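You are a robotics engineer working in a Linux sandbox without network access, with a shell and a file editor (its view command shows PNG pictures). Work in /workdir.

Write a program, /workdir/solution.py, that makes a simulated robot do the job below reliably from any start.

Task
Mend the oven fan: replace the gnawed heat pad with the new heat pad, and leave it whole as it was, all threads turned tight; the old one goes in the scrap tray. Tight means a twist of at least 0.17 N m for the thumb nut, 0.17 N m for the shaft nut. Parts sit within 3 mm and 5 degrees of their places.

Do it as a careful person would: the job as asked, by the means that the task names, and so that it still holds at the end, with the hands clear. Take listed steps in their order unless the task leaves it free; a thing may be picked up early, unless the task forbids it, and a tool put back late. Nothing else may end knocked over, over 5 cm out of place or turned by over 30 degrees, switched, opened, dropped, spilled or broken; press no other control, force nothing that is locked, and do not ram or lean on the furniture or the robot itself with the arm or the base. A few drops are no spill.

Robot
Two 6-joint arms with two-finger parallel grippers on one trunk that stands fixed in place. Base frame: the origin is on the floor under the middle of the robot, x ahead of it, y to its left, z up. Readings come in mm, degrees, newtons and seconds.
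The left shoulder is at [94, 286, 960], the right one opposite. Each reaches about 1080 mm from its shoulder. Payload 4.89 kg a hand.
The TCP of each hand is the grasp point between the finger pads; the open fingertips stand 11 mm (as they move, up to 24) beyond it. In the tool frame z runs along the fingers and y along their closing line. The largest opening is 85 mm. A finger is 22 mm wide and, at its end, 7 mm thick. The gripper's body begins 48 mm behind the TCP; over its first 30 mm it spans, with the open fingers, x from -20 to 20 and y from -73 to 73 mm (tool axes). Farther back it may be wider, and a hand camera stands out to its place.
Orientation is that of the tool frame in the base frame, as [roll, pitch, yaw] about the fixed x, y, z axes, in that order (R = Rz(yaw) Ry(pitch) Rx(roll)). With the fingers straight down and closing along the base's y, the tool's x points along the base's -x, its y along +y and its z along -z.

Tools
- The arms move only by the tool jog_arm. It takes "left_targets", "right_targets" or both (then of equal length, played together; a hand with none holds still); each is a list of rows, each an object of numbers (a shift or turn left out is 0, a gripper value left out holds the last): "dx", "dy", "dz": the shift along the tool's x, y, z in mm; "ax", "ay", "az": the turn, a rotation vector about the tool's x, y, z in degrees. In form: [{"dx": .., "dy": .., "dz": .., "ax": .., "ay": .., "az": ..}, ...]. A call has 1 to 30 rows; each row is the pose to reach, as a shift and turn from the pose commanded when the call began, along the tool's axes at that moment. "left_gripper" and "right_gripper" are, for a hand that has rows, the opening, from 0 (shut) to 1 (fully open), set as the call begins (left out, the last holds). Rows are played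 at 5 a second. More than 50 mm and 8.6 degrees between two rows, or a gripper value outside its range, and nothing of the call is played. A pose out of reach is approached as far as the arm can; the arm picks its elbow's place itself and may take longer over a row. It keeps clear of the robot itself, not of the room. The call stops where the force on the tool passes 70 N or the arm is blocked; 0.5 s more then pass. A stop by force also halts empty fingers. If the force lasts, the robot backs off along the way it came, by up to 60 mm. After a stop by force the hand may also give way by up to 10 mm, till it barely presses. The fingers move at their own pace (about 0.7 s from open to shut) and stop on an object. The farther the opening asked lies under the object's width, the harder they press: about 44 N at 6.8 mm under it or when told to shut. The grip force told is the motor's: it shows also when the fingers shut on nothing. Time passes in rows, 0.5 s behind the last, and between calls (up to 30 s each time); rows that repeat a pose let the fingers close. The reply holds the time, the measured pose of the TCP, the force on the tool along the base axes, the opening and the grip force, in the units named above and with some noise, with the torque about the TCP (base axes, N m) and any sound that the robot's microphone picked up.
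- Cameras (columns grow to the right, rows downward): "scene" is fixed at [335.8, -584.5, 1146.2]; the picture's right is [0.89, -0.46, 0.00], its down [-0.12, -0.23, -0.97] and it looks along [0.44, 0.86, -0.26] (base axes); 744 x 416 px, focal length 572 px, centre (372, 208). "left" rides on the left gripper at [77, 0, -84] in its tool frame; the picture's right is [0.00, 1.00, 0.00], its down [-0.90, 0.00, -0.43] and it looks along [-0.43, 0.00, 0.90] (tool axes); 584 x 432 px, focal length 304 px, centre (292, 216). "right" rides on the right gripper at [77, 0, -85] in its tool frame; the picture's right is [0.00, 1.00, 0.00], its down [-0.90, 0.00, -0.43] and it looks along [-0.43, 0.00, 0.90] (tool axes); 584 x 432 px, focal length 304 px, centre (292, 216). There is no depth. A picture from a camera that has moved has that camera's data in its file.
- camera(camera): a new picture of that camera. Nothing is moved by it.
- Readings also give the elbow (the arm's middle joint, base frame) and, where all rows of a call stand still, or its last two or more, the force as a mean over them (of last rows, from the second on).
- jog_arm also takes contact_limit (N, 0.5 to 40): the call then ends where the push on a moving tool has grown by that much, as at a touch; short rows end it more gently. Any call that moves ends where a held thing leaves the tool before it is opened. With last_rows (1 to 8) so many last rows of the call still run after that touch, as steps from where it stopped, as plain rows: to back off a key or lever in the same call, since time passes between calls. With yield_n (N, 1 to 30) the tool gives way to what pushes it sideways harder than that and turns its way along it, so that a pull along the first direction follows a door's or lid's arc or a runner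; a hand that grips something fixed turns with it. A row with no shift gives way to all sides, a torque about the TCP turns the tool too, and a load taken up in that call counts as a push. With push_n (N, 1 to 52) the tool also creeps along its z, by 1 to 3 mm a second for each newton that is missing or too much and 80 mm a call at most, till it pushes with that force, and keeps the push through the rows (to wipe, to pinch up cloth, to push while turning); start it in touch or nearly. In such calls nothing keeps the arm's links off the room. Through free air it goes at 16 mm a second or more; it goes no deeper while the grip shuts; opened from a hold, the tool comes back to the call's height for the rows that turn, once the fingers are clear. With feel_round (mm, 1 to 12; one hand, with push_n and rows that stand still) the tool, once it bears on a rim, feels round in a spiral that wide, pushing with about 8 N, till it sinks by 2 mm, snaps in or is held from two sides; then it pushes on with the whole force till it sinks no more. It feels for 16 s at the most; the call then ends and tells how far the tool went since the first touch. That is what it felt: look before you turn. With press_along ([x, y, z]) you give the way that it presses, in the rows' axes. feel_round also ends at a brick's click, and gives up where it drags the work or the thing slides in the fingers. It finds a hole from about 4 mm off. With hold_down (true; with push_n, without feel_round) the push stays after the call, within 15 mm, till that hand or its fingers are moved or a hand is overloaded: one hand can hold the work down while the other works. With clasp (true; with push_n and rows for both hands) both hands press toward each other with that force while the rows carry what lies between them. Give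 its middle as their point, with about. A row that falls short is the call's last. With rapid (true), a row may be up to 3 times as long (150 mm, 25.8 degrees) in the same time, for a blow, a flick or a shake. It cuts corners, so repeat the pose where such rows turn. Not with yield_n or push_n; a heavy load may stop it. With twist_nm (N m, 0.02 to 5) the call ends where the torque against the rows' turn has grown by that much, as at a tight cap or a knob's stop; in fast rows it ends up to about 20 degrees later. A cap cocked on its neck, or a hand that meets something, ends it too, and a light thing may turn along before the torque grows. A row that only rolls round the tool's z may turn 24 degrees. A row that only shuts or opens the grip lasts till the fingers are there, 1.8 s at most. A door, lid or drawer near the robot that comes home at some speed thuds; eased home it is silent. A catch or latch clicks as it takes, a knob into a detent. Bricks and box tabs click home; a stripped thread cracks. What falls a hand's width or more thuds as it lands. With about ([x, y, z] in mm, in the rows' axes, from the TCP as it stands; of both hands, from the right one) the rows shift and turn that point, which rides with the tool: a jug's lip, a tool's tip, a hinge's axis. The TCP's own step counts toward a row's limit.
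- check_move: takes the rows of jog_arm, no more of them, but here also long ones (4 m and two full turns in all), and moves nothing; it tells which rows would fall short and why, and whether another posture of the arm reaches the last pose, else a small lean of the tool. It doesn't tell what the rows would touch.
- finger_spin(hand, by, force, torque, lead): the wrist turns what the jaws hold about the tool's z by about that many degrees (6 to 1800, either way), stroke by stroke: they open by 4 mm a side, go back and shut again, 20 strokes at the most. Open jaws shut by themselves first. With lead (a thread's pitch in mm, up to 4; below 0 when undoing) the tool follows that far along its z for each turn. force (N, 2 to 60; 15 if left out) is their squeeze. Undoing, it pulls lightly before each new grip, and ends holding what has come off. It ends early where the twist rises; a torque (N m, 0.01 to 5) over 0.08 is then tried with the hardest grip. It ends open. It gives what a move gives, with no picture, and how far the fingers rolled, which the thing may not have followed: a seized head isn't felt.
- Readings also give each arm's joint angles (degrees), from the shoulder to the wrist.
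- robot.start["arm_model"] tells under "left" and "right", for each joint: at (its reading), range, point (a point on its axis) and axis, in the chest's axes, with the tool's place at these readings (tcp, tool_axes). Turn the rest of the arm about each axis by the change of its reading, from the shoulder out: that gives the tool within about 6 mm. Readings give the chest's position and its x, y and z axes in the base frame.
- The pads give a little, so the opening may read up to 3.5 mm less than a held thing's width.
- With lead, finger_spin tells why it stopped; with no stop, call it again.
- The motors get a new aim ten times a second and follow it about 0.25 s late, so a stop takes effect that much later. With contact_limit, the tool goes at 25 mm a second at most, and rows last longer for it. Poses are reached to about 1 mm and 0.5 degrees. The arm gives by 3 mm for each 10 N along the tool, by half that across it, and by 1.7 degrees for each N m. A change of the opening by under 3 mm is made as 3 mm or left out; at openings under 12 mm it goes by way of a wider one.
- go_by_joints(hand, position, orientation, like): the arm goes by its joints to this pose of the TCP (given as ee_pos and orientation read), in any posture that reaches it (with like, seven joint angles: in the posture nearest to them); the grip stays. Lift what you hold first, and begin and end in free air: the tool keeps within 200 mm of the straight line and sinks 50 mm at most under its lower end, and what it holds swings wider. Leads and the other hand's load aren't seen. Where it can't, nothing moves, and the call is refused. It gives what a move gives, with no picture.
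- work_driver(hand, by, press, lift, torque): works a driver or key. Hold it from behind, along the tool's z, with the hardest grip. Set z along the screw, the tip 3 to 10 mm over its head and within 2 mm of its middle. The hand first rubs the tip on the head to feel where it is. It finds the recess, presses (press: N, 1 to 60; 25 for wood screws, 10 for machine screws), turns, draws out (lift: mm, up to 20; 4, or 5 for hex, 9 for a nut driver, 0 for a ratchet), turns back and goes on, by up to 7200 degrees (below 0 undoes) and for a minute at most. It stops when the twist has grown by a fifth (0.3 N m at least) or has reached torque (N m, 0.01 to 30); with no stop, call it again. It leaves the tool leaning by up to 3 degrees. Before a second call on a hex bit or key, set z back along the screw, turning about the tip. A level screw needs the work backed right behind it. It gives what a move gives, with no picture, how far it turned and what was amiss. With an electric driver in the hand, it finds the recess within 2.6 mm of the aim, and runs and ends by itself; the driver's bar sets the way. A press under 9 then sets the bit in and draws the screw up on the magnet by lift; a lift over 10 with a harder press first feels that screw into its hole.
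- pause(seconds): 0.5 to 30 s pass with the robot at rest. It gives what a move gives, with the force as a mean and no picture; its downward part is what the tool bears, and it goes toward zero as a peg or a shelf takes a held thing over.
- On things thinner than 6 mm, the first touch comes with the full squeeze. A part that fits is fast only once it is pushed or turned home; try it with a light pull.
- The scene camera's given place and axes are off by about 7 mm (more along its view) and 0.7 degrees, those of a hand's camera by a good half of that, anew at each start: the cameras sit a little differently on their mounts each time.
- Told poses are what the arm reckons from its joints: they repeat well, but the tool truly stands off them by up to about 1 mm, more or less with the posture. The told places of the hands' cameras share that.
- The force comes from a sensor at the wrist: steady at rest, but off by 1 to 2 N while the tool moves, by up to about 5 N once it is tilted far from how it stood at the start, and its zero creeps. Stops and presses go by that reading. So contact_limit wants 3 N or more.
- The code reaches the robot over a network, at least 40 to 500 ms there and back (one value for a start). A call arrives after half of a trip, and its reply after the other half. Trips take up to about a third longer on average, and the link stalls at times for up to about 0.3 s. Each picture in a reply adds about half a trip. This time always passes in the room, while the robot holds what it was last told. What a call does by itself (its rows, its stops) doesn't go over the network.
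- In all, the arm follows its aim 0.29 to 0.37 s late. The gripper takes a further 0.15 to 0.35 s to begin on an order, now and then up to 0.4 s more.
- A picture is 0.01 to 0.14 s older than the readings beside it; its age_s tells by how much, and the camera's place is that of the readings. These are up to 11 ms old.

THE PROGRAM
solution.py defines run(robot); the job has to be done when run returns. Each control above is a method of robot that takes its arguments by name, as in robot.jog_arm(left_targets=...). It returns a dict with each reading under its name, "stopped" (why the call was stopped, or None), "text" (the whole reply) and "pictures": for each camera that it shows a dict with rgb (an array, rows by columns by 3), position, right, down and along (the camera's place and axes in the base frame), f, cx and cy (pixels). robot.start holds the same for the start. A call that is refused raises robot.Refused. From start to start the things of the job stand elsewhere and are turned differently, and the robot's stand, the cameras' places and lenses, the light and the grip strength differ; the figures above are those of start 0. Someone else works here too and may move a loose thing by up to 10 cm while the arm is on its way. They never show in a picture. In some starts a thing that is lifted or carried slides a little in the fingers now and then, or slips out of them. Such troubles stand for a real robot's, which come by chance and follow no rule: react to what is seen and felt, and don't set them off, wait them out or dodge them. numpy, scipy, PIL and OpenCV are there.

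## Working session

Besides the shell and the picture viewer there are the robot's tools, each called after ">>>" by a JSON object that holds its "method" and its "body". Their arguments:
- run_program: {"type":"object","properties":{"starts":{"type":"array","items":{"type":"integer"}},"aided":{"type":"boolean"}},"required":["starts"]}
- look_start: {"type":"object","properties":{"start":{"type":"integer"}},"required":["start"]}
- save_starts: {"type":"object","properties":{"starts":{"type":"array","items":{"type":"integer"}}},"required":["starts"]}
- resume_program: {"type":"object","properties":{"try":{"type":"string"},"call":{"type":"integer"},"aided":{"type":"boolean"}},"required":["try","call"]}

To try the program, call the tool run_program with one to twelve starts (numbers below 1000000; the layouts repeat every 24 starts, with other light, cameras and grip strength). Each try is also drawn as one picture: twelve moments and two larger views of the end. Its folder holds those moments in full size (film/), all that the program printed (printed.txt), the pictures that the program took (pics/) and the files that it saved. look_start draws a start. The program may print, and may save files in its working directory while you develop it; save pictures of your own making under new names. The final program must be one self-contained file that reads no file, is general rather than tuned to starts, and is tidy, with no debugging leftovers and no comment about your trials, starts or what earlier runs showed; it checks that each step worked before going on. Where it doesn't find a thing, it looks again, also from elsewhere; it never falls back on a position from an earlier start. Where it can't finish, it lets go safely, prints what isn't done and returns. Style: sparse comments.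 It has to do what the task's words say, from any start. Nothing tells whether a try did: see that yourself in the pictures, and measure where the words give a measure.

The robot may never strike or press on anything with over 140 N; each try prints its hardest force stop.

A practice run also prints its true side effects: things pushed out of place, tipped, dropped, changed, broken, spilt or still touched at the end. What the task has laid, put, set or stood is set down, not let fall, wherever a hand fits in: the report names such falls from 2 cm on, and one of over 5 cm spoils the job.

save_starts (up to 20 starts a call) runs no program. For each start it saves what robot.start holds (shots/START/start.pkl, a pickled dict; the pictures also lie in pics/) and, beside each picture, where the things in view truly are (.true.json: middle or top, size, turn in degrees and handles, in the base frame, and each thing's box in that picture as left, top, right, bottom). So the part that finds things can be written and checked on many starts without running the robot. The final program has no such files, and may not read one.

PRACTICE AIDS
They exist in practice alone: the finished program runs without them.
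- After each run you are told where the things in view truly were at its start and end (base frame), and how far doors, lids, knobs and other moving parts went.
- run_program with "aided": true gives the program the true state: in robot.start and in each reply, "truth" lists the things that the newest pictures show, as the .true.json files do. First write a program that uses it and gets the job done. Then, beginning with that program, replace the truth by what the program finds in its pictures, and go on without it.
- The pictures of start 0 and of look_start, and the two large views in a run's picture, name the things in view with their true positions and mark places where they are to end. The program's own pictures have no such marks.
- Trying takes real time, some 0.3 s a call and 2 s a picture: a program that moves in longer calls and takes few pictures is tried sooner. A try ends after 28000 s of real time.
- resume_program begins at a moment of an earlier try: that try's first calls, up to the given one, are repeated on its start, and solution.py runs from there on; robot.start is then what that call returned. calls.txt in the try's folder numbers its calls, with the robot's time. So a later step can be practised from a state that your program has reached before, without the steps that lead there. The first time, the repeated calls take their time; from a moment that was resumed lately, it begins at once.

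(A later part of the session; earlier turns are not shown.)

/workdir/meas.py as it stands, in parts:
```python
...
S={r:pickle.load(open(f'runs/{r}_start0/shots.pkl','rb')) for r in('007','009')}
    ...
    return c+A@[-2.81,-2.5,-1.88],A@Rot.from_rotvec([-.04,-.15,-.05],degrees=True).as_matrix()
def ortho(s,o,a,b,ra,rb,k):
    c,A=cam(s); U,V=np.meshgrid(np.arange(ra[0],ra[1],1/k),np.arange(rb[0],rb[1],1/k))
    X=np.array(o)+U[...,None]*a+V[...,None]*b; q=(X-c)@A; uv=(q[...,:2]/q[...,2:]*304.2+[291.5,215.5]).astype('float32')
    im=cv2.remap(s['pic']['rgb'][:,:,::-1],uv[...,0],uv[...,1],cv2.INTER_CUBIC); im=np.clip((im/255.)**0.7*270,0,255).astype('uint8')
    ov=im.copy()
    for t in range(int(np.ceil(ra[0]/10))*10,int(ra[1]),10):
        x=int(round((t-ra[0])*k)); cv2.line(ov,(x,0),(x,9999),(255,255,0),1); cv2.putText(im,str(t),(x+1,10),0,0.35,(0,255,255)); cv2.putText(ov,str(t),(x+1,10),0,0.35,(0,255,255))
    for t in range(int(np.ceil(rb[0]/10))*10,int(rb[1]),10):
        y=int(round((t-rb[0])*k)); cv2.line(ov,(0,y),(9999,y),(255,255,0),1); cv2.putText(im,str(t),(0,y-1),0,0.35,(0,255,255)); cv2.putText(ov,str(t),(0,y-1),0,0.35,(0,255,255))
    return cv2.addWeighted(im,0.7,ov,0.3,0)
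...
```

```bash
cd /workdir; cat > col.py <<'E'
import pickle,json,numpy as np,cv2
np.set_printoptions(suppress=True,precision=2,linewidth=220)
def pr(pic,X):
    q=(np.array(X,float)-pic['position'])@np.array([pic['right'],pic['down'],pic['along']]).T
    return q[:2]/q[2]*pic['f']+[291.5,215.5]
for i in range(24):
    s=pickle.load(open(f'shots/{i}/start.pkl','rb'))
    th={}
    for cam in ['scene','left','right']:
        for t in json.load(open(f'shots/{i}/pics/000_{cam}.true.json'))['things']: th[t['name']]=t
    for cam in ['left','right']:
        pic=s['pictures'][cam]; im=cv2.blur(pic['rgb'].astype('float32'),(5,5))+2
        a=np.log(im[...,1]/im[...,0]); b=np.log(im[...,1]/im[...,2]); v=im.mean(2)
        ok=v>45
        t=np.percentile(a[ok],96); m=ok&(a>t-0.07)
        T=np.array([np.median(a[m]),np.median(b[m]),np.median(v[m])])
        def at(X):
            u=np.round(pr(pic,X)).astype(int)
            if not(0<=u[0]<584 and 0<=u[1]<432): return np.zeros(3)
            return np.array([a[u[1],u[0]]-T[0],b[u[1],u[0]]-T[1],v[u[1],u[0]]/T[2]])
        p=th['new heat pad']; y=np.radians(p['yaw']); tr=th['scrap tray']
        noise=(pic['rgb'].astype('float32')-cv2.GaussianBlur(pic['rgb'].astype('float32'),(0,0),1.5))[m]
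        print(i,cam[0],T,round(m.mean(),2),'sd',np.array([a[m].std(),b[m].std(),1.48*np.median(abs(noise))]),'pad',at(np.array(p['centre'])+[28*np.cos(y),28*np.sin(y),7]),'tray',at(tr.get('top',tr.get('centre'))))
E
python3 col.py; cat > m2.py <<'E'
from meas import *
s=pickle.load(open('shots/0/start.pkl','rb'))['pictures']
a=ortho(dict(pic=s['left']),(818,247,740),Y,X,(-500,500),(-260,440),0.95)
import meas
b=ortho(dict(pic=s['right']),(818,247,900),Y,X,(-800,200),(-260,440),0.95)
c=ortho(S['009'][35],(818,247,795),Y,X,(-120,120),(-90,60),4)
d=ortho(S['009'][40],(748,247,0),Y,-Z,(-120,120),(-860,-710),4)
cv2.imwrite('m.png',np.vstack([np.hstack([a,b]),np.hstack([c,d])[:,:1900]]))
E
sed -i 's/def ortho(s,o,a,b,ra,rb,k):/def ortho(s,o,a,b,ra,rb,k):\n    st=10 if k>2 else 50/; s#int(np.ceil(ra\[0\]/10))\*10,int(ra\[1\]),10#int(np.ceil(ra[0]/st))*st,int(ra[1]),st#; s#int(np.ceil(rb\[0\]/10))\*10,int(rb\[1\]),10#int(np.ceil(rb[0]/st))*st,int(rb[1]),st#' meas.py; python3 m2.py
```

```text
0 l [  0.15   0.16 104.65] 0.25 sd [0.01 0.02 2.39] pad [-0.14 -0.09  1.87] tray [-0.93  0.02  0.7 ]
0 r [  0.06   0.18 126.12] 0.17 sd [0.01 0.02 1.86] pad [-0.13 -0.09  1.81] tray [-0.83 -0.01  0.76]
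1 l [  0.06   0.21 155.59] 0.31 sd [0.02 0.03 1.41] pad [-0.06 -0.17  1.63] tray [0. 0. 0.]
1 r [  0.08   0.21 171.8 ] 0.17 sd [0.01 0.01 1.28] pad [-0.08 -0.21  1.49] tray [-0.83 -0.03  0.77]
2 l [  0.09   0.19 113.8 ] 0.25 sd [0.01 0.01 1.36] pad [-0.13 -0.1   1.82] tray [-0.16 -0.07  0.27]
2 r [  0.07   0.21 118.67] 0.17 sd [0.01 0.02 2.44] pad [-0.12 -0.1   1.78] tray [-0.93  0.    0.74]
3 l [  0.05   0.24 160.83] 0.25 sd [0.01 0.03 1.28] pad [-0.06 -0.19  1.57] tray [-0.92 -0.01  0.77]
3 r [  0.07   0.2  159.59] 0.37 sd [0.01 0.02 2.  ] pad [-0.07 -0.17  1.59] tray [-0.87 -0.02  0.78]
4 l [  0.07   0.24 105.45] 0.31 sd [0.01 0.01 1.01] pad [-0.12 -0.09  1.82] tray [-0.93  0.03  0.72]
4 r [  0.06   0.25 114.12] 0.13 sd [0.01 0.02 2.5 ] pad [-0.11 -0.11  1.81] tray [-0.92  0.02  0.76]
5 l [  0.1    0.21 116.96] 0.24 sd [0.01 0.01 1.63] pad [-0.13 -0.12  1.68] tray [-0.96  0.01  0.8 ]
5 r [  0.08   0.2  134.71] 0.13 sd [0.01 0.02 2.27] pad [-0.12 -0.12  1.63] tray [-0.92  0.    0.79]
6 l [  0.07   0.21 150.81] 0.3 sd [0.01 0.02 1.05] pad [-0.1  -0.15  1.5 ] tray [-0.14 -0.09  0.38]
6 r [  0.02   0.25 183.84] 0.19 sd [0.02 0.05 1.83] pad [-0.02 -0.23  1.38] tray [-0.16 -0.04  0.24]
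7 l [  0.1    0.21 104.71] 0.32 sd [0.01 0.01 1.25] pad [-0.12 -0.11  1.86] tray [-0.38 -0.07  0.29]
7 r [  0.08   0.22 129.21] 0.14 sd [0.01 0.02 1.73] pad [-0.11 -0.11  1.81] tray [-0.93  0.    0.74]
8 l [  0.07   0.19 120.53] 0.3 sd [0.01 0.01 1.31] pad [-0.14 -0.1   1.67] tray [-0.96  0.03  0.7 ]
8 r [  0.09   0.19 119.25] 0.17 sd [0.01 0.01 1.49] pad [-0.13 -0.1   1.66] tray [-0.94  0.01  0.72]
9 l [  0.09   0.24 175.  ] 0.23 sd [0.01 0.02 1.25] pad [-0.09 -0.21  1.45] tray [-0.16 -0.08  0.28]
9 r [  0.07   0.24 149.71] 0.1 sd [0.02 0.02 2.24] pad [-0.1  -0.18  1.61] tray [-0.92 -0.    0.74]
10 l [  0.11   0.2  127.52] 0.3 sd [0.01 0.01 1.36] pad [-0.13 -0.13  1.73] tray [-0.93  0.    0.79]
10 r [  0.12   0.21 143.21] 0.13 sd [0.01 0.02 1.62] pad [-0.17 -0.05  0.4 ] tray [-0.95  0.02  0.74]
11 l [  0.12   0.11 121.87] 0.21 sd [0.01 0.01 1.98] pad [-0.13 -0.1   1.75] tray [-0.94  0.    0.7 ]
11 r [  0.21   0.08 134.51] 0.18 sd [0.01 0.01 1.92] pad [-0.14 -0.08  1.14] tray [-0.86 -0.02  0.72]
12 l [ -0.02   0.29 129.56] 0.28 sd [0.01 0.02 2.18] pad [-0.13 -0.11  1.69] tray [-0.96  0.01  0.75]
12 r [  0.11   0.22 151.83] 0.14 sd [0.01 0.02 2.91] pad [-0.12 -0.12  1.54] tray [-0.94  0.01  0.7 ]
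13 l [  0.08   0.19 114.12] 0.26 sd [0.01 0.01 2.46] pad [-0.13 -0.1   1.77] tray [-0.97  0.05  0.65]
13 r [  0.13   0.16 113.51] 0.14 sd [0.01 0.02 1.35] pad [-0.16 -0.06  0.27] tray [-0.82 -0.03  0.81]
14 l [ 0.14  0.21 99.57] 0.26 sd [0.01 0.01 1.25] pad [-0.13 -0.12  1.91] tray [-0.95  0.04  0.77]
14 r [  0.09   0.22 137.93] 0.13 sd [0.01 0.02 1.81] pad [-0.14 -0.09  0.75] tray [-0.89  0.01  0.76]
15 l [  0.09   0.19 172.87] 0.32 sd [0.01 0.01 1.13] pad [-0.09 -0.19  1.49] tray [-0.91  0.02  0.71]
15 r [  0.08   0.2  118.63] 0.19 sd [0.01 0.01 1.86] pad [-0.12 -0.11  1.72] tray [-0.9   0.03  0.74]
16 l [  0.05   0.23 117.71] 0.2 sd [0.01 0.02 2.37] pad [-0.11 -0.13  1.8 ] tray [-0.99  0.04  0.69]
16 r [  0.07   0.21 120.19] 0.11 sd [0.02 0.02 2.63] pad [-0.11 -0.13  1.81] tray [-0.85  0.01  0.77]
17 l [  0.11   0.14 121.63] 0.29 sd [0.01 0.02 1.06] pad [-0.12 -0.11  1.81] tray [-0.95  0.01  0.72]
17 r [  0.08   0.16 145.97] 0.14 sd [0.01 0.02 2.09] pad [-0.11 -0.11  1.71] tray [-0.79 -0.05  0.81]
18 l [  0.05   0.24 134.44] 0.27 sd [0.01 0.01 1.07] pad [-0.1  -0.14  1.67] tray [-0.96  0.02  0.75]
18 r [  0.12   0.2  180.17] 0.16 sd [0.01 0.02 2.12] pad [-0.12 -0.2   1.42] tray [-0.83 -0.03  0.75]
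19 l [  0.05   0.21 135.03] 0.14 sd [0.01 0.02 2.27] pad [-0.09 -0.15  1.71] tray [-0.89 -0.01  0.74]
19 r [  0.06   0.22 148.48] 0.12 sd [0.01 0.02 1.64] pad [-0.12 -0.09  0.29] tray [-0.88 -0.01  0.79]
20 l [  0.13   0.2  109.5 ] 0.29 sd [0.01 0.01 1.62] pad [-0.13 -0.1   1.78] tray [-0.95  0.03  0.7 ]
20 r [  0.09   0.22 111.68] 0.2 sd [0.01 0.01 1.66] pad [-0.12 -0.11  1.72] tray [-0.93  0.    0.73]
21 l [  0.06   0.25 112.71] 0.26 sd [0.01 0.01 1.18] pad [-0.12 -0.1   1.73] tray [-0.96  0.02  0.74]
21 r [ 0.11  0.21 95.99] 0.14 sd [0.01 0.02 1.74] pad [-0.13 -0.1   1.79] tray [-0.94  0.01  0.77]
22 l [  0.07   0.16 113.45] 0.37 sd [0.01 0.01 0.9 ] pad [-0.13 -0.1   1.72] tray [-0.94  0.03  0.74]
22 r [  0.06   0.22 130.68] 0.17 sd [0.01 0.02 1.91] pad [-0.11 -0.11  1.66] tray [-0.94  0.01  0.77]
23 l [  0.11   0.21 113.53] 0.19 sd [0.01 0.02 1.87] pad [-0.13 -0.11  1.87] tray [-0.31 -0.06  0.3 ]
23 r [  0.11   0.21 112.45] 0.15 sd [0.01 0.02 1.5 ] pad [-0.13 -0.11  1.84] tray [-0.79 -0.04  0.82]
```

View /workdir/m.png

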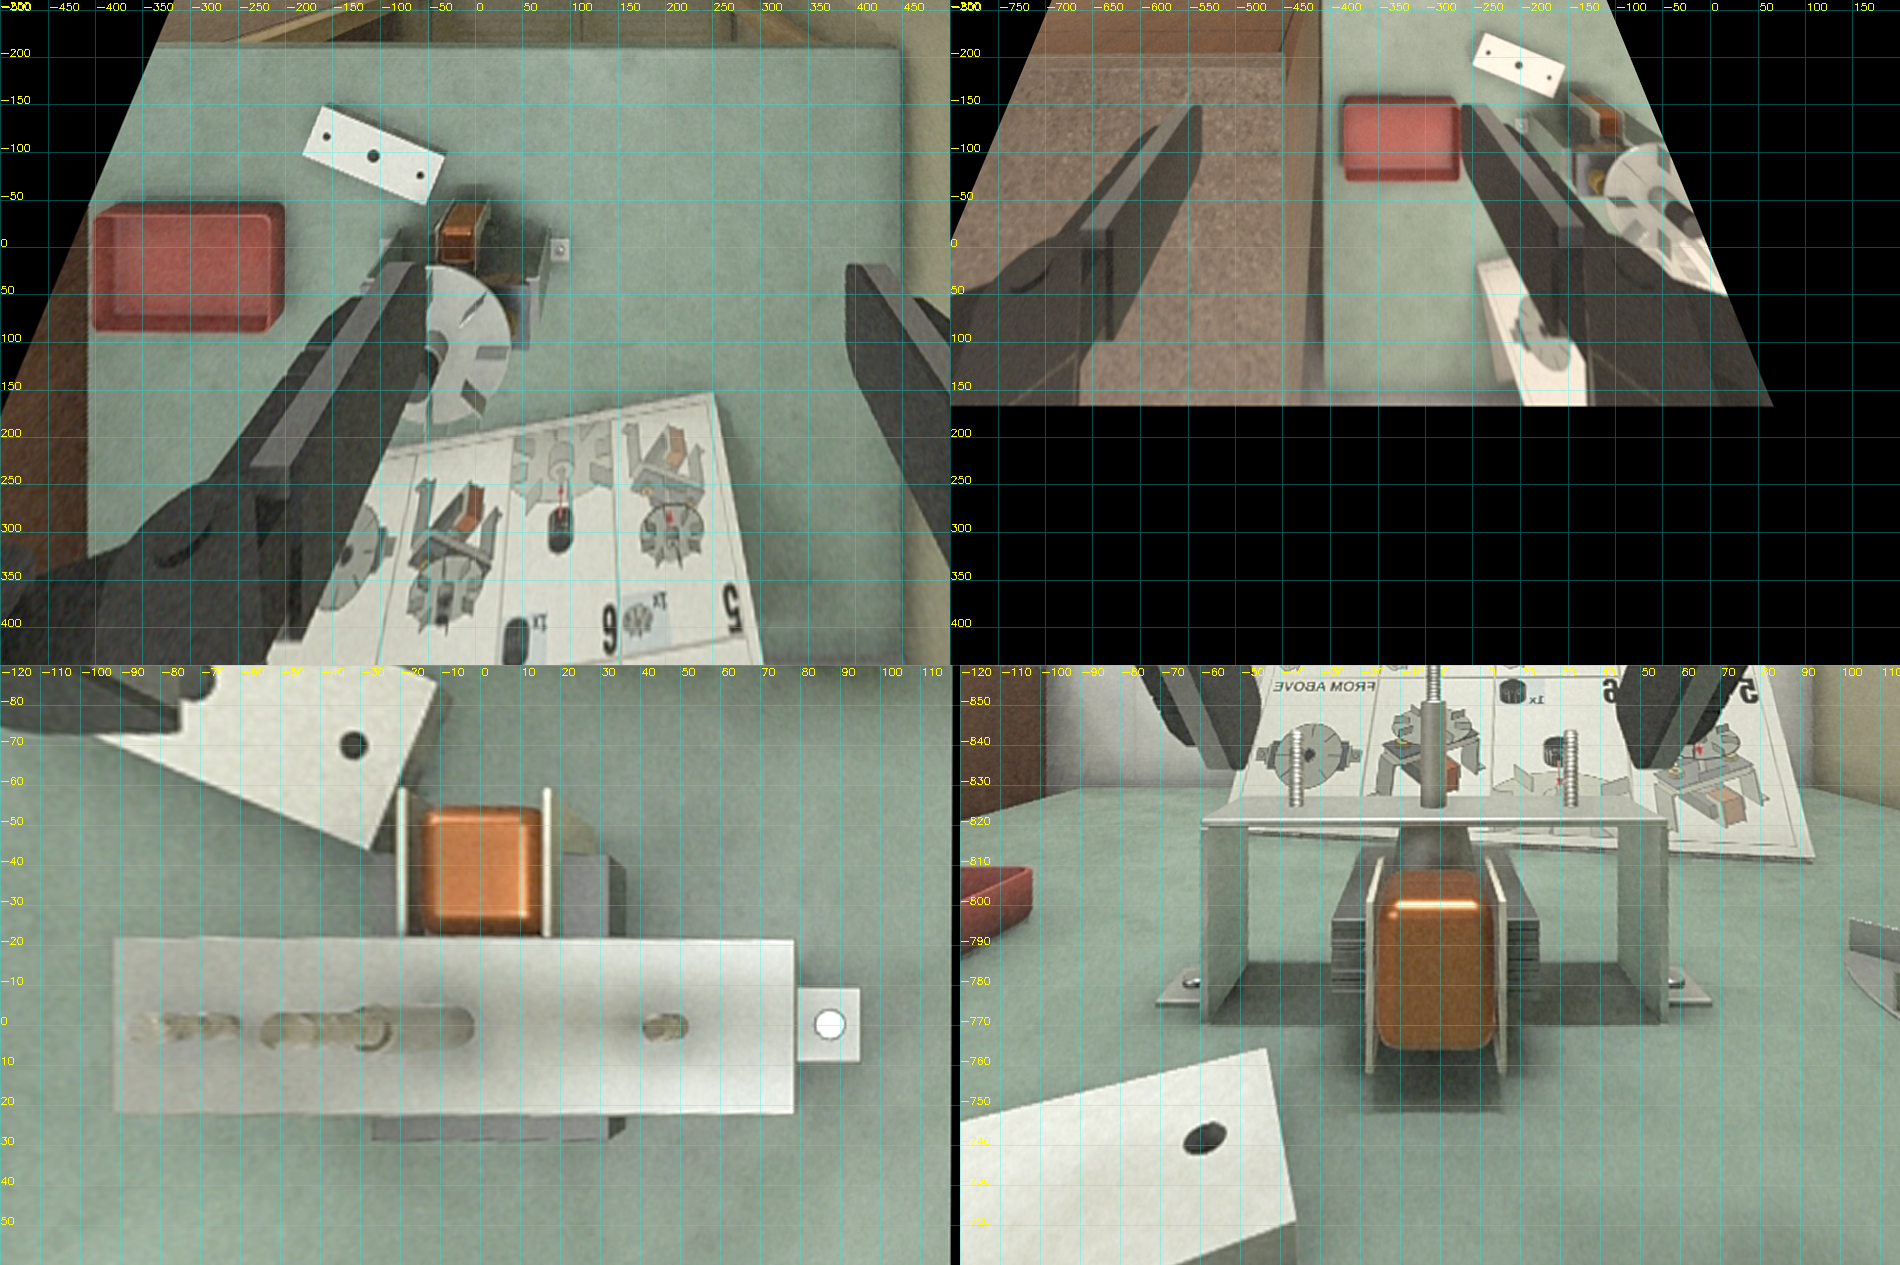

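```bash
cd /workdir; ls; cat base.py; cat sm.py; cat cal0.py; cat meas.py
```

```text
base.py
cal0.py
col.py
m.png
m2.py
meas.py
mont.py
pics
runs
sheet.py
sheet_left0.png
sheet_left1.png
sheet_right0.png
sheet_right1.png
sheet_scene0.png
sheet_scene1.png
shots
sm.py
solution.py
start0
import numpy as np, cv2, pickle
from scipy.spatial.transform import Rotation as Rot

def rot(axis, deg):
    return Rot.from_euler(axis, deg, degrees=True).as_matrix()
def down(yaw=0.0, tilt=0.0):
    return rot('z', yaw) @ rot('y', -tilt) @ np.diag([-1.0, 1.0, -1.0])
def tip(w):
    return np.sqrt(57.15**2 - (37.2 - (85 - w) / 2)**2) - 32.6

class Arm:
    def __init__(s, robot, hand):
        s.robot, s.hand = robot, hand
        s.take(robot.start); s.sync(); s.shots=[]
    def sync(s):
        s.cp, s.cR = s.p.copy(), s.R.copy()
    def take(s, r):
        s.r = r
        s.p = np.array(r[s.hand + '_ee_pos'], float)
        s.R = Rot.from_euler('xyz', r[s.hand + '_orientation'], degrees=True).as_matrix()
        s.f = np.array(r[s.hand + '_ft_force'], float)
        s.w = r[s.hand + '_width']
        return r
    def rows(s, p, R, step=40, turn=8):
        d = s.cR.T @ (np.array(p, float) - s.cp)
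        a = Rot.from_matrix(s.cR.T @ R).as_rotvec(degrees=True)
        n = int(max(1, np.ceil(np.linalg.norm(d) / step), np.ceil(np.linalg.norm(a) / turn)))
        return [dict(zip(('dx', 'dy', 'dz', 'ax', 'ay', 'az'), map(float, np.r_[d, a] * k / n))) for k in range(1, n + 1)]
    def jog(s, rows, grip=None, **kw):
        kw[s.hand + '_targets'] = rows
        if grip is not None: kw[s.hand + '_gripper'] = float(np.clip(grip / 85, 0, 1))
        r = s.take(s.robot.jog_arm(**kw))
        if r['stopped'] or 'push_n' in kw or 'yield_n' in kw: s.sync()
        else:
            l = rows[-1]
            s.cp = s.cp + s.cR @ [l.get(k, 0) for k in ('dx', 'dy', 'dz')]
            s.cR = s.cR @ Rot.from_rotvec([l.get(k, 0) for k in ('ax', 'ay', 'az')], degrees=True).as_matrix()
            if s.f[0]**2+s.f[1]**2+s.f[2]**2 < 9:
                s.cp += 0.3 * (s.p - s.cp)
                s.cR = Rot.from_rotvec(0.3 * Rot.from_matrix(s.R @ s.cR.T).as_rotvec()).as_matrix() @ s.cR
        return r
    def go(s, p, R=None, grip=None, step=40, **kw):
        R = s.cR if R is None else R
        while True:
            rows = s.rows(p, R, step)
            r = s.jog(rows[:30], grip, **kw)
            if len(rows) <= 30 or r['stopped']: return r
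    def grip(s, w):
        return s.jog([{}], grip=w)
    def spin(s, **kw):
        r = s.take(s.robot.finger_spin(hand=s.hand, **kw)); s.sync(); return r
    def look(s, tag=''):
        r = s.robot.camera(camera=s.hand)
        s.truth = r.get('truth')
        pic = r['pictures'][s.hand]
        s.shots.append(dict(tag=tag, pic=pic, p=s.p, R=s.R, w=s.w, truth=s.truth))
        return pic
    def P(s, tag):
        print(tag, short(s.r, s.hand), extra(s.r))
    def T(s, *names):
        s.look()
        for t in s.truth or []:
            if t['name'] in names: print('     ', t['name'], t.get('centre'), t['yaw'], t.get('tilt'), t.get('foot_top_z'))
    def save(s):
        pickle.dump(s.shots, open('shots.pkl', 'wb'))
def short(r, h='left'):
    return f"t={r['t']} p={r[h+'_ee_pos']} o={r[h+'_orientation']} f={r[h+'_ft_force']} m={r[h+'_moment']} w={r[h+'_width']} g={r[h+'_grip_force']}"
def extra(r):
    keys=('t:','left_','right_','chest','left joints','right joints')
    return ' | '.join(l[:140] for l in r['text'].split('\n') if not l.startswith(keys))
def roll(L, deg, dz=0.0, step=23, **kw):
    n=int(np.ceil(abs(deg)/step))
    return L.jog([dict(az=-deg*k/n, dz=dz*k/n) for k in range(1,n+1)], **kw)
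def yaw_to(L, yaw):
    cur=np.degrees(np.arctan2(-L.cR[1,0],-L.cR[0,0]))
    if abs(yaw-cur)>1: roll(L,yaw-cur)
def put(L,xy,z,yaw,w,safe=930):
    L.go((L.cp[0],L.cp[1],safe)); yaw_to(L,yaw)
    L.go((*xy,safe),down(yaw)); L.look('held')
    L.go((*xy,z+12),down(yaw)); L.look('held low')
    L.go((*xy,z-8),step=2,contact_limit=3); L.P('put')
    L.grip(w); L.go((*xy,800)); L.look('put'); L.go((*xy,860)); L.look('put'); L.go((*xy,safe))
def pick(L,xy,z,yaw,wo,wc,safe=930):
    L.go((L.cp[0],L.cp[1],safe),grip=wo); yaw_to(L,yaw); L.go((*xy,safe),down(yaw))
    L.go((*xy,z+90)); L.look('before'); L.go((*xy,z+20)); L.go((*xy,z),step=4,contact_limit=4); L.look('at')
    L.grip(wc); L.P('grip'); L.look('gripped'); L.go((*xy,z+40),step=15); L.look('lifted'); L.go((*xy,safe))
import sys,pickle,cv2,numpy as np
# sm.py run cols scale idx...
sh=pickle.load(open(sys.argv[1]+'/shots.pkl','rb')); cols=int(sys.argv[2]); sc=float(sys.argv[3])
idx=[]
for a in sys.argv[4:]:
    if ':' in a: idx+=list(range(len(sh)))[slice(*[int(x) if x else None for x in a.split(':')])]
    else: idx.append(int(a))
idx=idx or range(len(sh))
ims=[]
for i in idx:
    im=sh[i]['pic']['rgb'][:,:,::-1].copy(); im=cv2.resize(im,None,fx=sc,fy=sc,interpolation=cv2.INTER_CUBIC if sc>1 else cv2.INTER_AREA)
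    cv2.putText(im,f"{i} {sh[i]['tag']}",(5,18),0,0.55,(0,255,255),1); ims.append(im)
while len(ims)%cols: ims.append(ims[0]*0)
cv2.imwrite('m.png',np.vstack([np.hstack(ims[i:i+cols]) for i in range(0,len(ims),cols)]))
import pickle,numpy as np,cv2
from scipy.optimize import least_squares
from scipy.spatial.transform import Rotation as Rot
data=[(d[0],d[1],d[2]) for d in pickle.load(open('runs/006_start0/cal.pkl','rb'))]
for r in ('007','009'):
    data+=[(s['pic'],s['p'],s['R']) for s in pickle.load(open(f'runs/{r}_start0/shots.pkl','rb'))]
def cam(pic): return np.array(pic['position']),np.array([pic['right'],pic['down'],pic['along']]).T
for pic,p,R in data[:6]:
    c,A=cam(pic); print(np.round(R.T@(c-p),2),np.round(Rot.from_matrix(R.T@A).as_euler('xyz',degrees=True),2))
u=np.array([np.cos(np.radians(67)),np.sin(np.radians(67)),0])
H=np.array([np.array([715,146,753])+k*52*u for k in(-1,0,1)])
def proj(X,c,A,f=304.2,k1=0,cx=292,cy=216):
    q=(X-c)@A; n=q[:,:2]/q[:,2:]; n=n*(1+k1*(n**2).sum(1,keepdims=True)); return n*f+[cx,cy],q[:,2]
obs=[]
for i,(pic,p,R) in enumerate(data):
    c,A=cam(pic); g=pic['rgb'].astype(float).mean(2)
    uv,z=proj(H,c,A)
    for j in range(3):
        r=(6.5 if j==1 else 4.5)*304/z[j]
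        x,y=uv[j]; m=int(r+9)
        if z[j]<0 or not(m+5<x<584-m-5 and m+5<y<432-m-5): continue
        x0,y0=int(x)-m,int(y)-m
        w=g[y0:y0+2*m,x0:x0+2*m]; hi=np.percentile(w,70); lo=w.min()
        if hi<130 or lo>hi*0.5: continue
        n,lab,st,ce=cv2.connectedComponentsWithStats((w<hi*0.72).astype('uint8'))
        for k in range(1,n):
            a=st[k]
            if a[0]>0 and a[1]>0 and a[0]+a[2]<2*m and a[1]+a[3]<2*m and a[4]>r*r*1.2: obs.append((i,j,ce[k]+[x0,y0]+0.5,a[4],z[j]))
print(len(obs))
def res(x,free):
    out=[]
    for i,j,uv,_,_ in obs:
        c,A=cam(data[i][0])
        c=c+A@x[:3]; A=A@Rot.from_rotvec(x[3:6],degrees=True).as_matrix()
        out.append(proj(x[6:15].reshape(3,3)[j:j+1],c,A,304.2+x[15]*free,x[16]*free,292+x[17]*free,216+x[18]*free)[0][0]-uv)
    return np.concatenate(out)
for free in(0,1):
    s=least_squares(res,np.r_[np.zeros(6),H.ravel(),0,0,0,0],args=(free,),loss='soft_l1',f_scale=0.4)
    print(np.round(s.x,2),np.median(abs(s.fun)),s.fun.std())
    P=s.x[6:15].reshape(3,3); print(np.linalg.norm(P[2]-P[0]))
np.set_printoptions(suppress=True,precision=2,linewidth=200)
rel=np.array([R.T@(cam(pic)[0]-p) for pic,p,R in data]); print(rel.mean(0),rel.std(0))
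w=np.array([cam(pic)[0]-(p+R@rel.mean(0)) for pic,p,R in data]); print(w.mean(0),w.std(0))
for (pic,p,R),ww in list(zip(data,w))[:45]: print(p, np.round(np.degrees(np.arctan2(-R[1,0],-R[0,0]))), ww)
M=Rot.from_matrix([R.T@cam(pic)[1] for pic,p,R in data]); M0=M.mean(); print((M*M0.inv()).as_rotvec(degrees=True).std(0))
def res2(x):
    out=[]
    for i,j,uv,_,_ in obs:
        _,p,R=data[i]; c=p+R@rel.mean(0); A=R@M0.as_matrix()
        c=c+A@x[:3]; A=A@Rot.from_rotvec(x[3:6],degrees=True).as_matrix()
        out.append(proj(x[6:15].reshape(3,3)[j:j+1],c,A)[0][0]-uv)
    return np.concatenate(out)
s=least_squares(res2,np.r_[np.zeros(6),H.ravel()],loss='soft_l1',f_scale=0.4)
print(np.round(s.x,2),np.median(abs(s.fun)),s.fun.std())
import pickle,numpy as np,cv2
from scipy.spatial.transform import Rotation as Rot
S={r:pickle.load(open(f'runs/{r}_start0/shots.pkl','rb')) for r in('007','009')}
def cam(s):
    pic=s['pic']; c,A=np.array(pic['position']),np.array([pic['right'],pic['down'],pic['along']]).T
    return c+A@[-2.81,-2.5,-1.88],A@Rot.from_rotvec([-.04,-.15,-.05],degrees=True).as_matrix()
def ortho(s,o,a,b,ra,rb,k):
    st=10 if k>2 else 50
    c,A=cam(s); U,V=np.meshgrid(np.arange(ra[0],ra[1],1/k),np.arange(rb[0],rb[1],1/k))
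    X=np.array(o)+U[...,None]*a+V[...,None]*b; q=(X-c)@A; uv=(q[...,:2]/q[...,2:]*304.2+[291.5,215.5]).astype('float32')
    im=cv2.remap(s['pic']['rgb'][:,:,::-1],uv[...,0],uv[...,1],cv2.INTER_CUBIC); im=np.clip((im/255.)**0.7*270,0,255).astype('uint8')
    ov=im.copy()
    for t in range(int(np.ceil(ra[0]/st))*st,int(ra[1]),st):
        x=int(round((t-ra[0])*k)); cv2.line(ov,(x,0),(x,9999),(255,255,0),1); cv2.putText(im,str(t),(x+1,10),0,0.35,(0,255,255)); cv2.putText(ov,str(t),(x+1,10),0,0.35,(0,255,255))
    for t in range(int(np.ceil(rb[0]/st))*st,int(rb[1]),st):
        y=int(round((t-rb[0])*k)); cv2.line(ov,(0,y),(9999,y),(255,255,0),1); cv2.putText(im,str(t),(0,y-1),0,0.35,(0,255,255)); cv2.putText(ov,str(t),(0,y-1),0,0.35,(0,255,255))
    return cv2.addWeighted(im,0.7,ov,0.3,0)
X,Y,Z=np.eye(3)
if __name__=='__main__':
    a=ortho(S['009'][40],(818,247,0),Y,-Z,(-100,100),(-890,-800),8)
    b=ortho(S['007'][23],(818,247,0),Y,-Z,(-100,100),(-890,-800),8)
    cv2.imwrite('m.png',np.vstack([a,b]))
```

```bash
cd /workdir; ls shots/0 shots/0/pics; cat shots/0/pics/000_left.true.json | head -120; ls runs
```

```text
shots/0:
pics
start.pkl

shots/0/pics:
000_left.json
000_left.png
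000_left.true.json
000_right.json
000_right.png
000_right.true.json
000_scene.json
000_scene.png
000_scene.true.json
{"time_s": 0.0, "things": [{"name": "new heat pad", "centre": [715.0, 146.0, 746.0], "size": [136.0, 54.0, 13.0], "yaw": 67.0, "tilt": 0, "foot_top_z": [740.0, 753.0], "box": [110, 197, 193, 249]}, {"name": "clamp plate", "centre": [818.0, 247.0, 831.0], "size": [148.0, 56.0, 16.0], "yaw": -90.0, "tilt": 0, "foot_top_z": [823.0, 839.0], "box": [157, 284, 247, 311]}, {"name": "fan impeller", "centre": [818.0, 247.0, 859.0], "size": [128.0, 128.0, 18.0], "yaw": -90.0, "tilt": 0, "foot_top_z": [850.0, 868.0], "box": [189, 277, 238, 343]}, {"name": "thumb nut", "centre": [818.0, 299.0, 833.0], "size": [25.0, 25.0, 14.0], "yaw": -90.0, "tilt": 0, "foot_top_z": [826.0, 840.0], "box": [232, 294, 240, 307]}, {"name": "thumb nut", "centre": [818.0, 195.0, 833.0], "size": [25.0, 25.0, 14.0], "yaw": -90.0, "tilt": 0, "foot_top_z": [826.0, 840.0]}, {"name": "shaft nut", "centre": [818.0, 247.0, 877.0], "size": [25.0, 25.0, 19.0], "yaw": -90.0, "tilt": 0, "foot_top_z": [868.0, 887.0], "box": [191, 310, 204, 330]}, {"name": "gnawed heat pad", "centre": [818.0, 247.0, 816.0], "size": [136.0, 54.0, 13.0], "yaw": -90.0, "tilt": 0, "foot_top_z": [810.0, 823.0], "box": [218, 280, 243, 284]}, {"name": "scrap tray", "top": [827.0, -40.0, 744.0], "size": [174.0, 114.0], "yaw": -90.0}]}003_start0
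004_start0
005_start0
006_start0
007_start0
008_start0
009_start0
010_start0
011_start0
012_start0
013_start0
014_start0
```

```bash
cd /workdir; python sm.py runs/007_start0 4 0.75 0:24; python -c "
import pickle
for r in ('007','009','012','014'):
    sh=pickle.load(open(f'runs/{r}_start0/shots.pkl','rb')); print(r,len(sh),[(i,s['tag'],[round(x) for x in s['p']]) for i,s in enumerate(sh)])
"
```

```text
007 27 [(0, 'held', [690, 330, 960]), (1, 'held low', [690, 330, 780]), (2, 'put', [689, 330, 800]), (3, 'put', [689, 330, 860]), (4, '', [689, 330, 961]), (5, 'hub', [818, 246, 940]), (6, 'hub', [818, 246, 880]), (7, 'hub', [818, 246, 880]), (8, '', [818, 247, 915]), (9, 'held', [800, 470, 960]), (10, 'held low', [801, 470, 782]), (11, 'put', [799, 470, 800]), (12, 'put', [800, 470, 860]), (13, '', [800, 470, 960]), (14, 'plate', [816, 246, 1000]), (15, 'plate', [817, 247, 930]), (16, 'plate', [817, 247, 930]), (17, 'plate', [818, 247, 930]), (18, 'plate', [818, 247, 930]), (19, 'plate', [818, 247, 930]), (20, 'plate', [760, 247, 930]), (21, 'plate', [720, 247, 900]), (22, 'plate', [730, 247, 860]), (23, 'plate', [730, 247, 849]), (24, 'plate', [720, 247, 931]), (25, '', [818, 299, 853]), (26, '', [818, 299, 853])]
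009 42 [(0, 'held', [639, 270, 930]), (1, 'held low', [640, 270, 778]), (2, 'put', [639, 270, 800]), (3, 'put', [640, 270, 860]), (4, 'one nut', [818, 194, 929]), (5, 'held', [690, 270, 930]), (6, 'held low', [690, 270, 778]), (7, 'put', [690, 270, 800]), (8, 'put', [690, 270, 860]), (9, 'plate', [818, 247, 1000]), (10, 'plate', [818, 247, 930]), (11, 'plate', [818, 247, 930]), (12, 'plate', [818, 247, 930]), (13, 'at plate', [818, 247, 847]), (14, 'plate held', [818, 247, 848]), (15, '', [818, 247, 910]), (16, 'held', [670, 460, 950]), (17, 'held low', [670, 460, 777]), (18, 'put', [669, 460, 800]), (19, 'put', [670, 460, 860]), (20, '', [670, 460, 951]), (21, 'old pad', [819, 247, 1000]), (22, 'old pad', [818, 247, 930]), (23, 'old pad', [818, 247, 930]), (24, 'old pad', [818, 247, 930]), (25, 'at pad', [818, 247, 833]), (26, 'pad held', [818, 247, 833]), (27, '', [818, 247, 910]), (28, 'held', [826, -31, 950]), (29, 'held low', [827, -30, 781]), (30, 'put', [827, -31, 800]), (31, 'put', [827, -30, 860]), (32, '', [826, -30, 950]), (33, 'bare', [818, 247, 1000]), (34, 'bare', [819, 247, 930]), (35, 'bare', [819, 247, 930]), (36, 'bare', [817, 247, 930]), (37, 'bare', [818, 247, 930]), (38, 'bare', [720, 248, 900]), (39, 'bare', [730, 247, 860]), (40, 'bare', [730, 247, 850]), (41, 'bare', [720, 247, 930])]
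012 31 [(0, 'before', [715, 146, 852]), (1, 'at', [716, 147, 763]), (2, 'gripped', [716, 147, 763]), (3, 'lifted', [714, 146, 804]), (4, 'over', [818, 247, 931]), (5, 'over', [818, 247, 908]), (6, '', [819, 247, 833]), (7, '', [818, 246, 929]), (8, 'before', [669, 459, 854]), (9, 'at', [669, 459, 764]), (10, 'gripped', [669, 459, 765]), (11, 'lifted', [670, 460, 804]), (12, 'over', [818, 248, 930]), (13, 'over', [819, 247, 908]), (14, '', [819, 247, 848]), (15, '', [817, 247, 930]), (16, 'before', [690, 270, 856]), (17, 'at', [690, 270, 767]), (18, 'gripped', [690, 270, 767]), (19, 'lifted', [690, 270, 807]), (20, 'over', [818, 195, 874]), (21, '', [818, 195, 874]), (22, '', [819, 194, 862]), (23, '', [819, 195, 861]), (24, '', [818, 194, 860]), (25, '', [818, 194, 859]), (26, '', [818, 195, 858]), (27, '', [818, 195, 857]), (28, '', [818, 195, 856]), (29, '', [818, 195, 854]), (30, '', [819, 195, 854])]
014 20 [(0, 'before', [640, 269, 857]), (1, 'at', [640, 270, 767]), (2, 'gripped', [640, 270, 767]), (3, 'lifted', [640, 270, 807]), (4, '', [821, 300, 865]), (5, '', [819, 299, 858]), (6, 'before', [801, 470, 859]), (7, 'at', [801, 470, 770]), (8, 'gripped', [801, 470, 770]), (9, 'lifted', [801, 470, 810]), (10, 'over', [818, 247, 939]), (11, '', [821, 248, 911]), (12, '', [818, 247, 881]), (13, '', [818, 247, 881]), (14, 'before', [690, 330, 860]), (15, 'at', [690, 330, 770]), (16, 'gripped', [690, 330, 770]), (17, 'lifted', [690, 330, 810]), (18, 'over', [819, 246, 940]), (19, '', [818, 246, 916])]
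```

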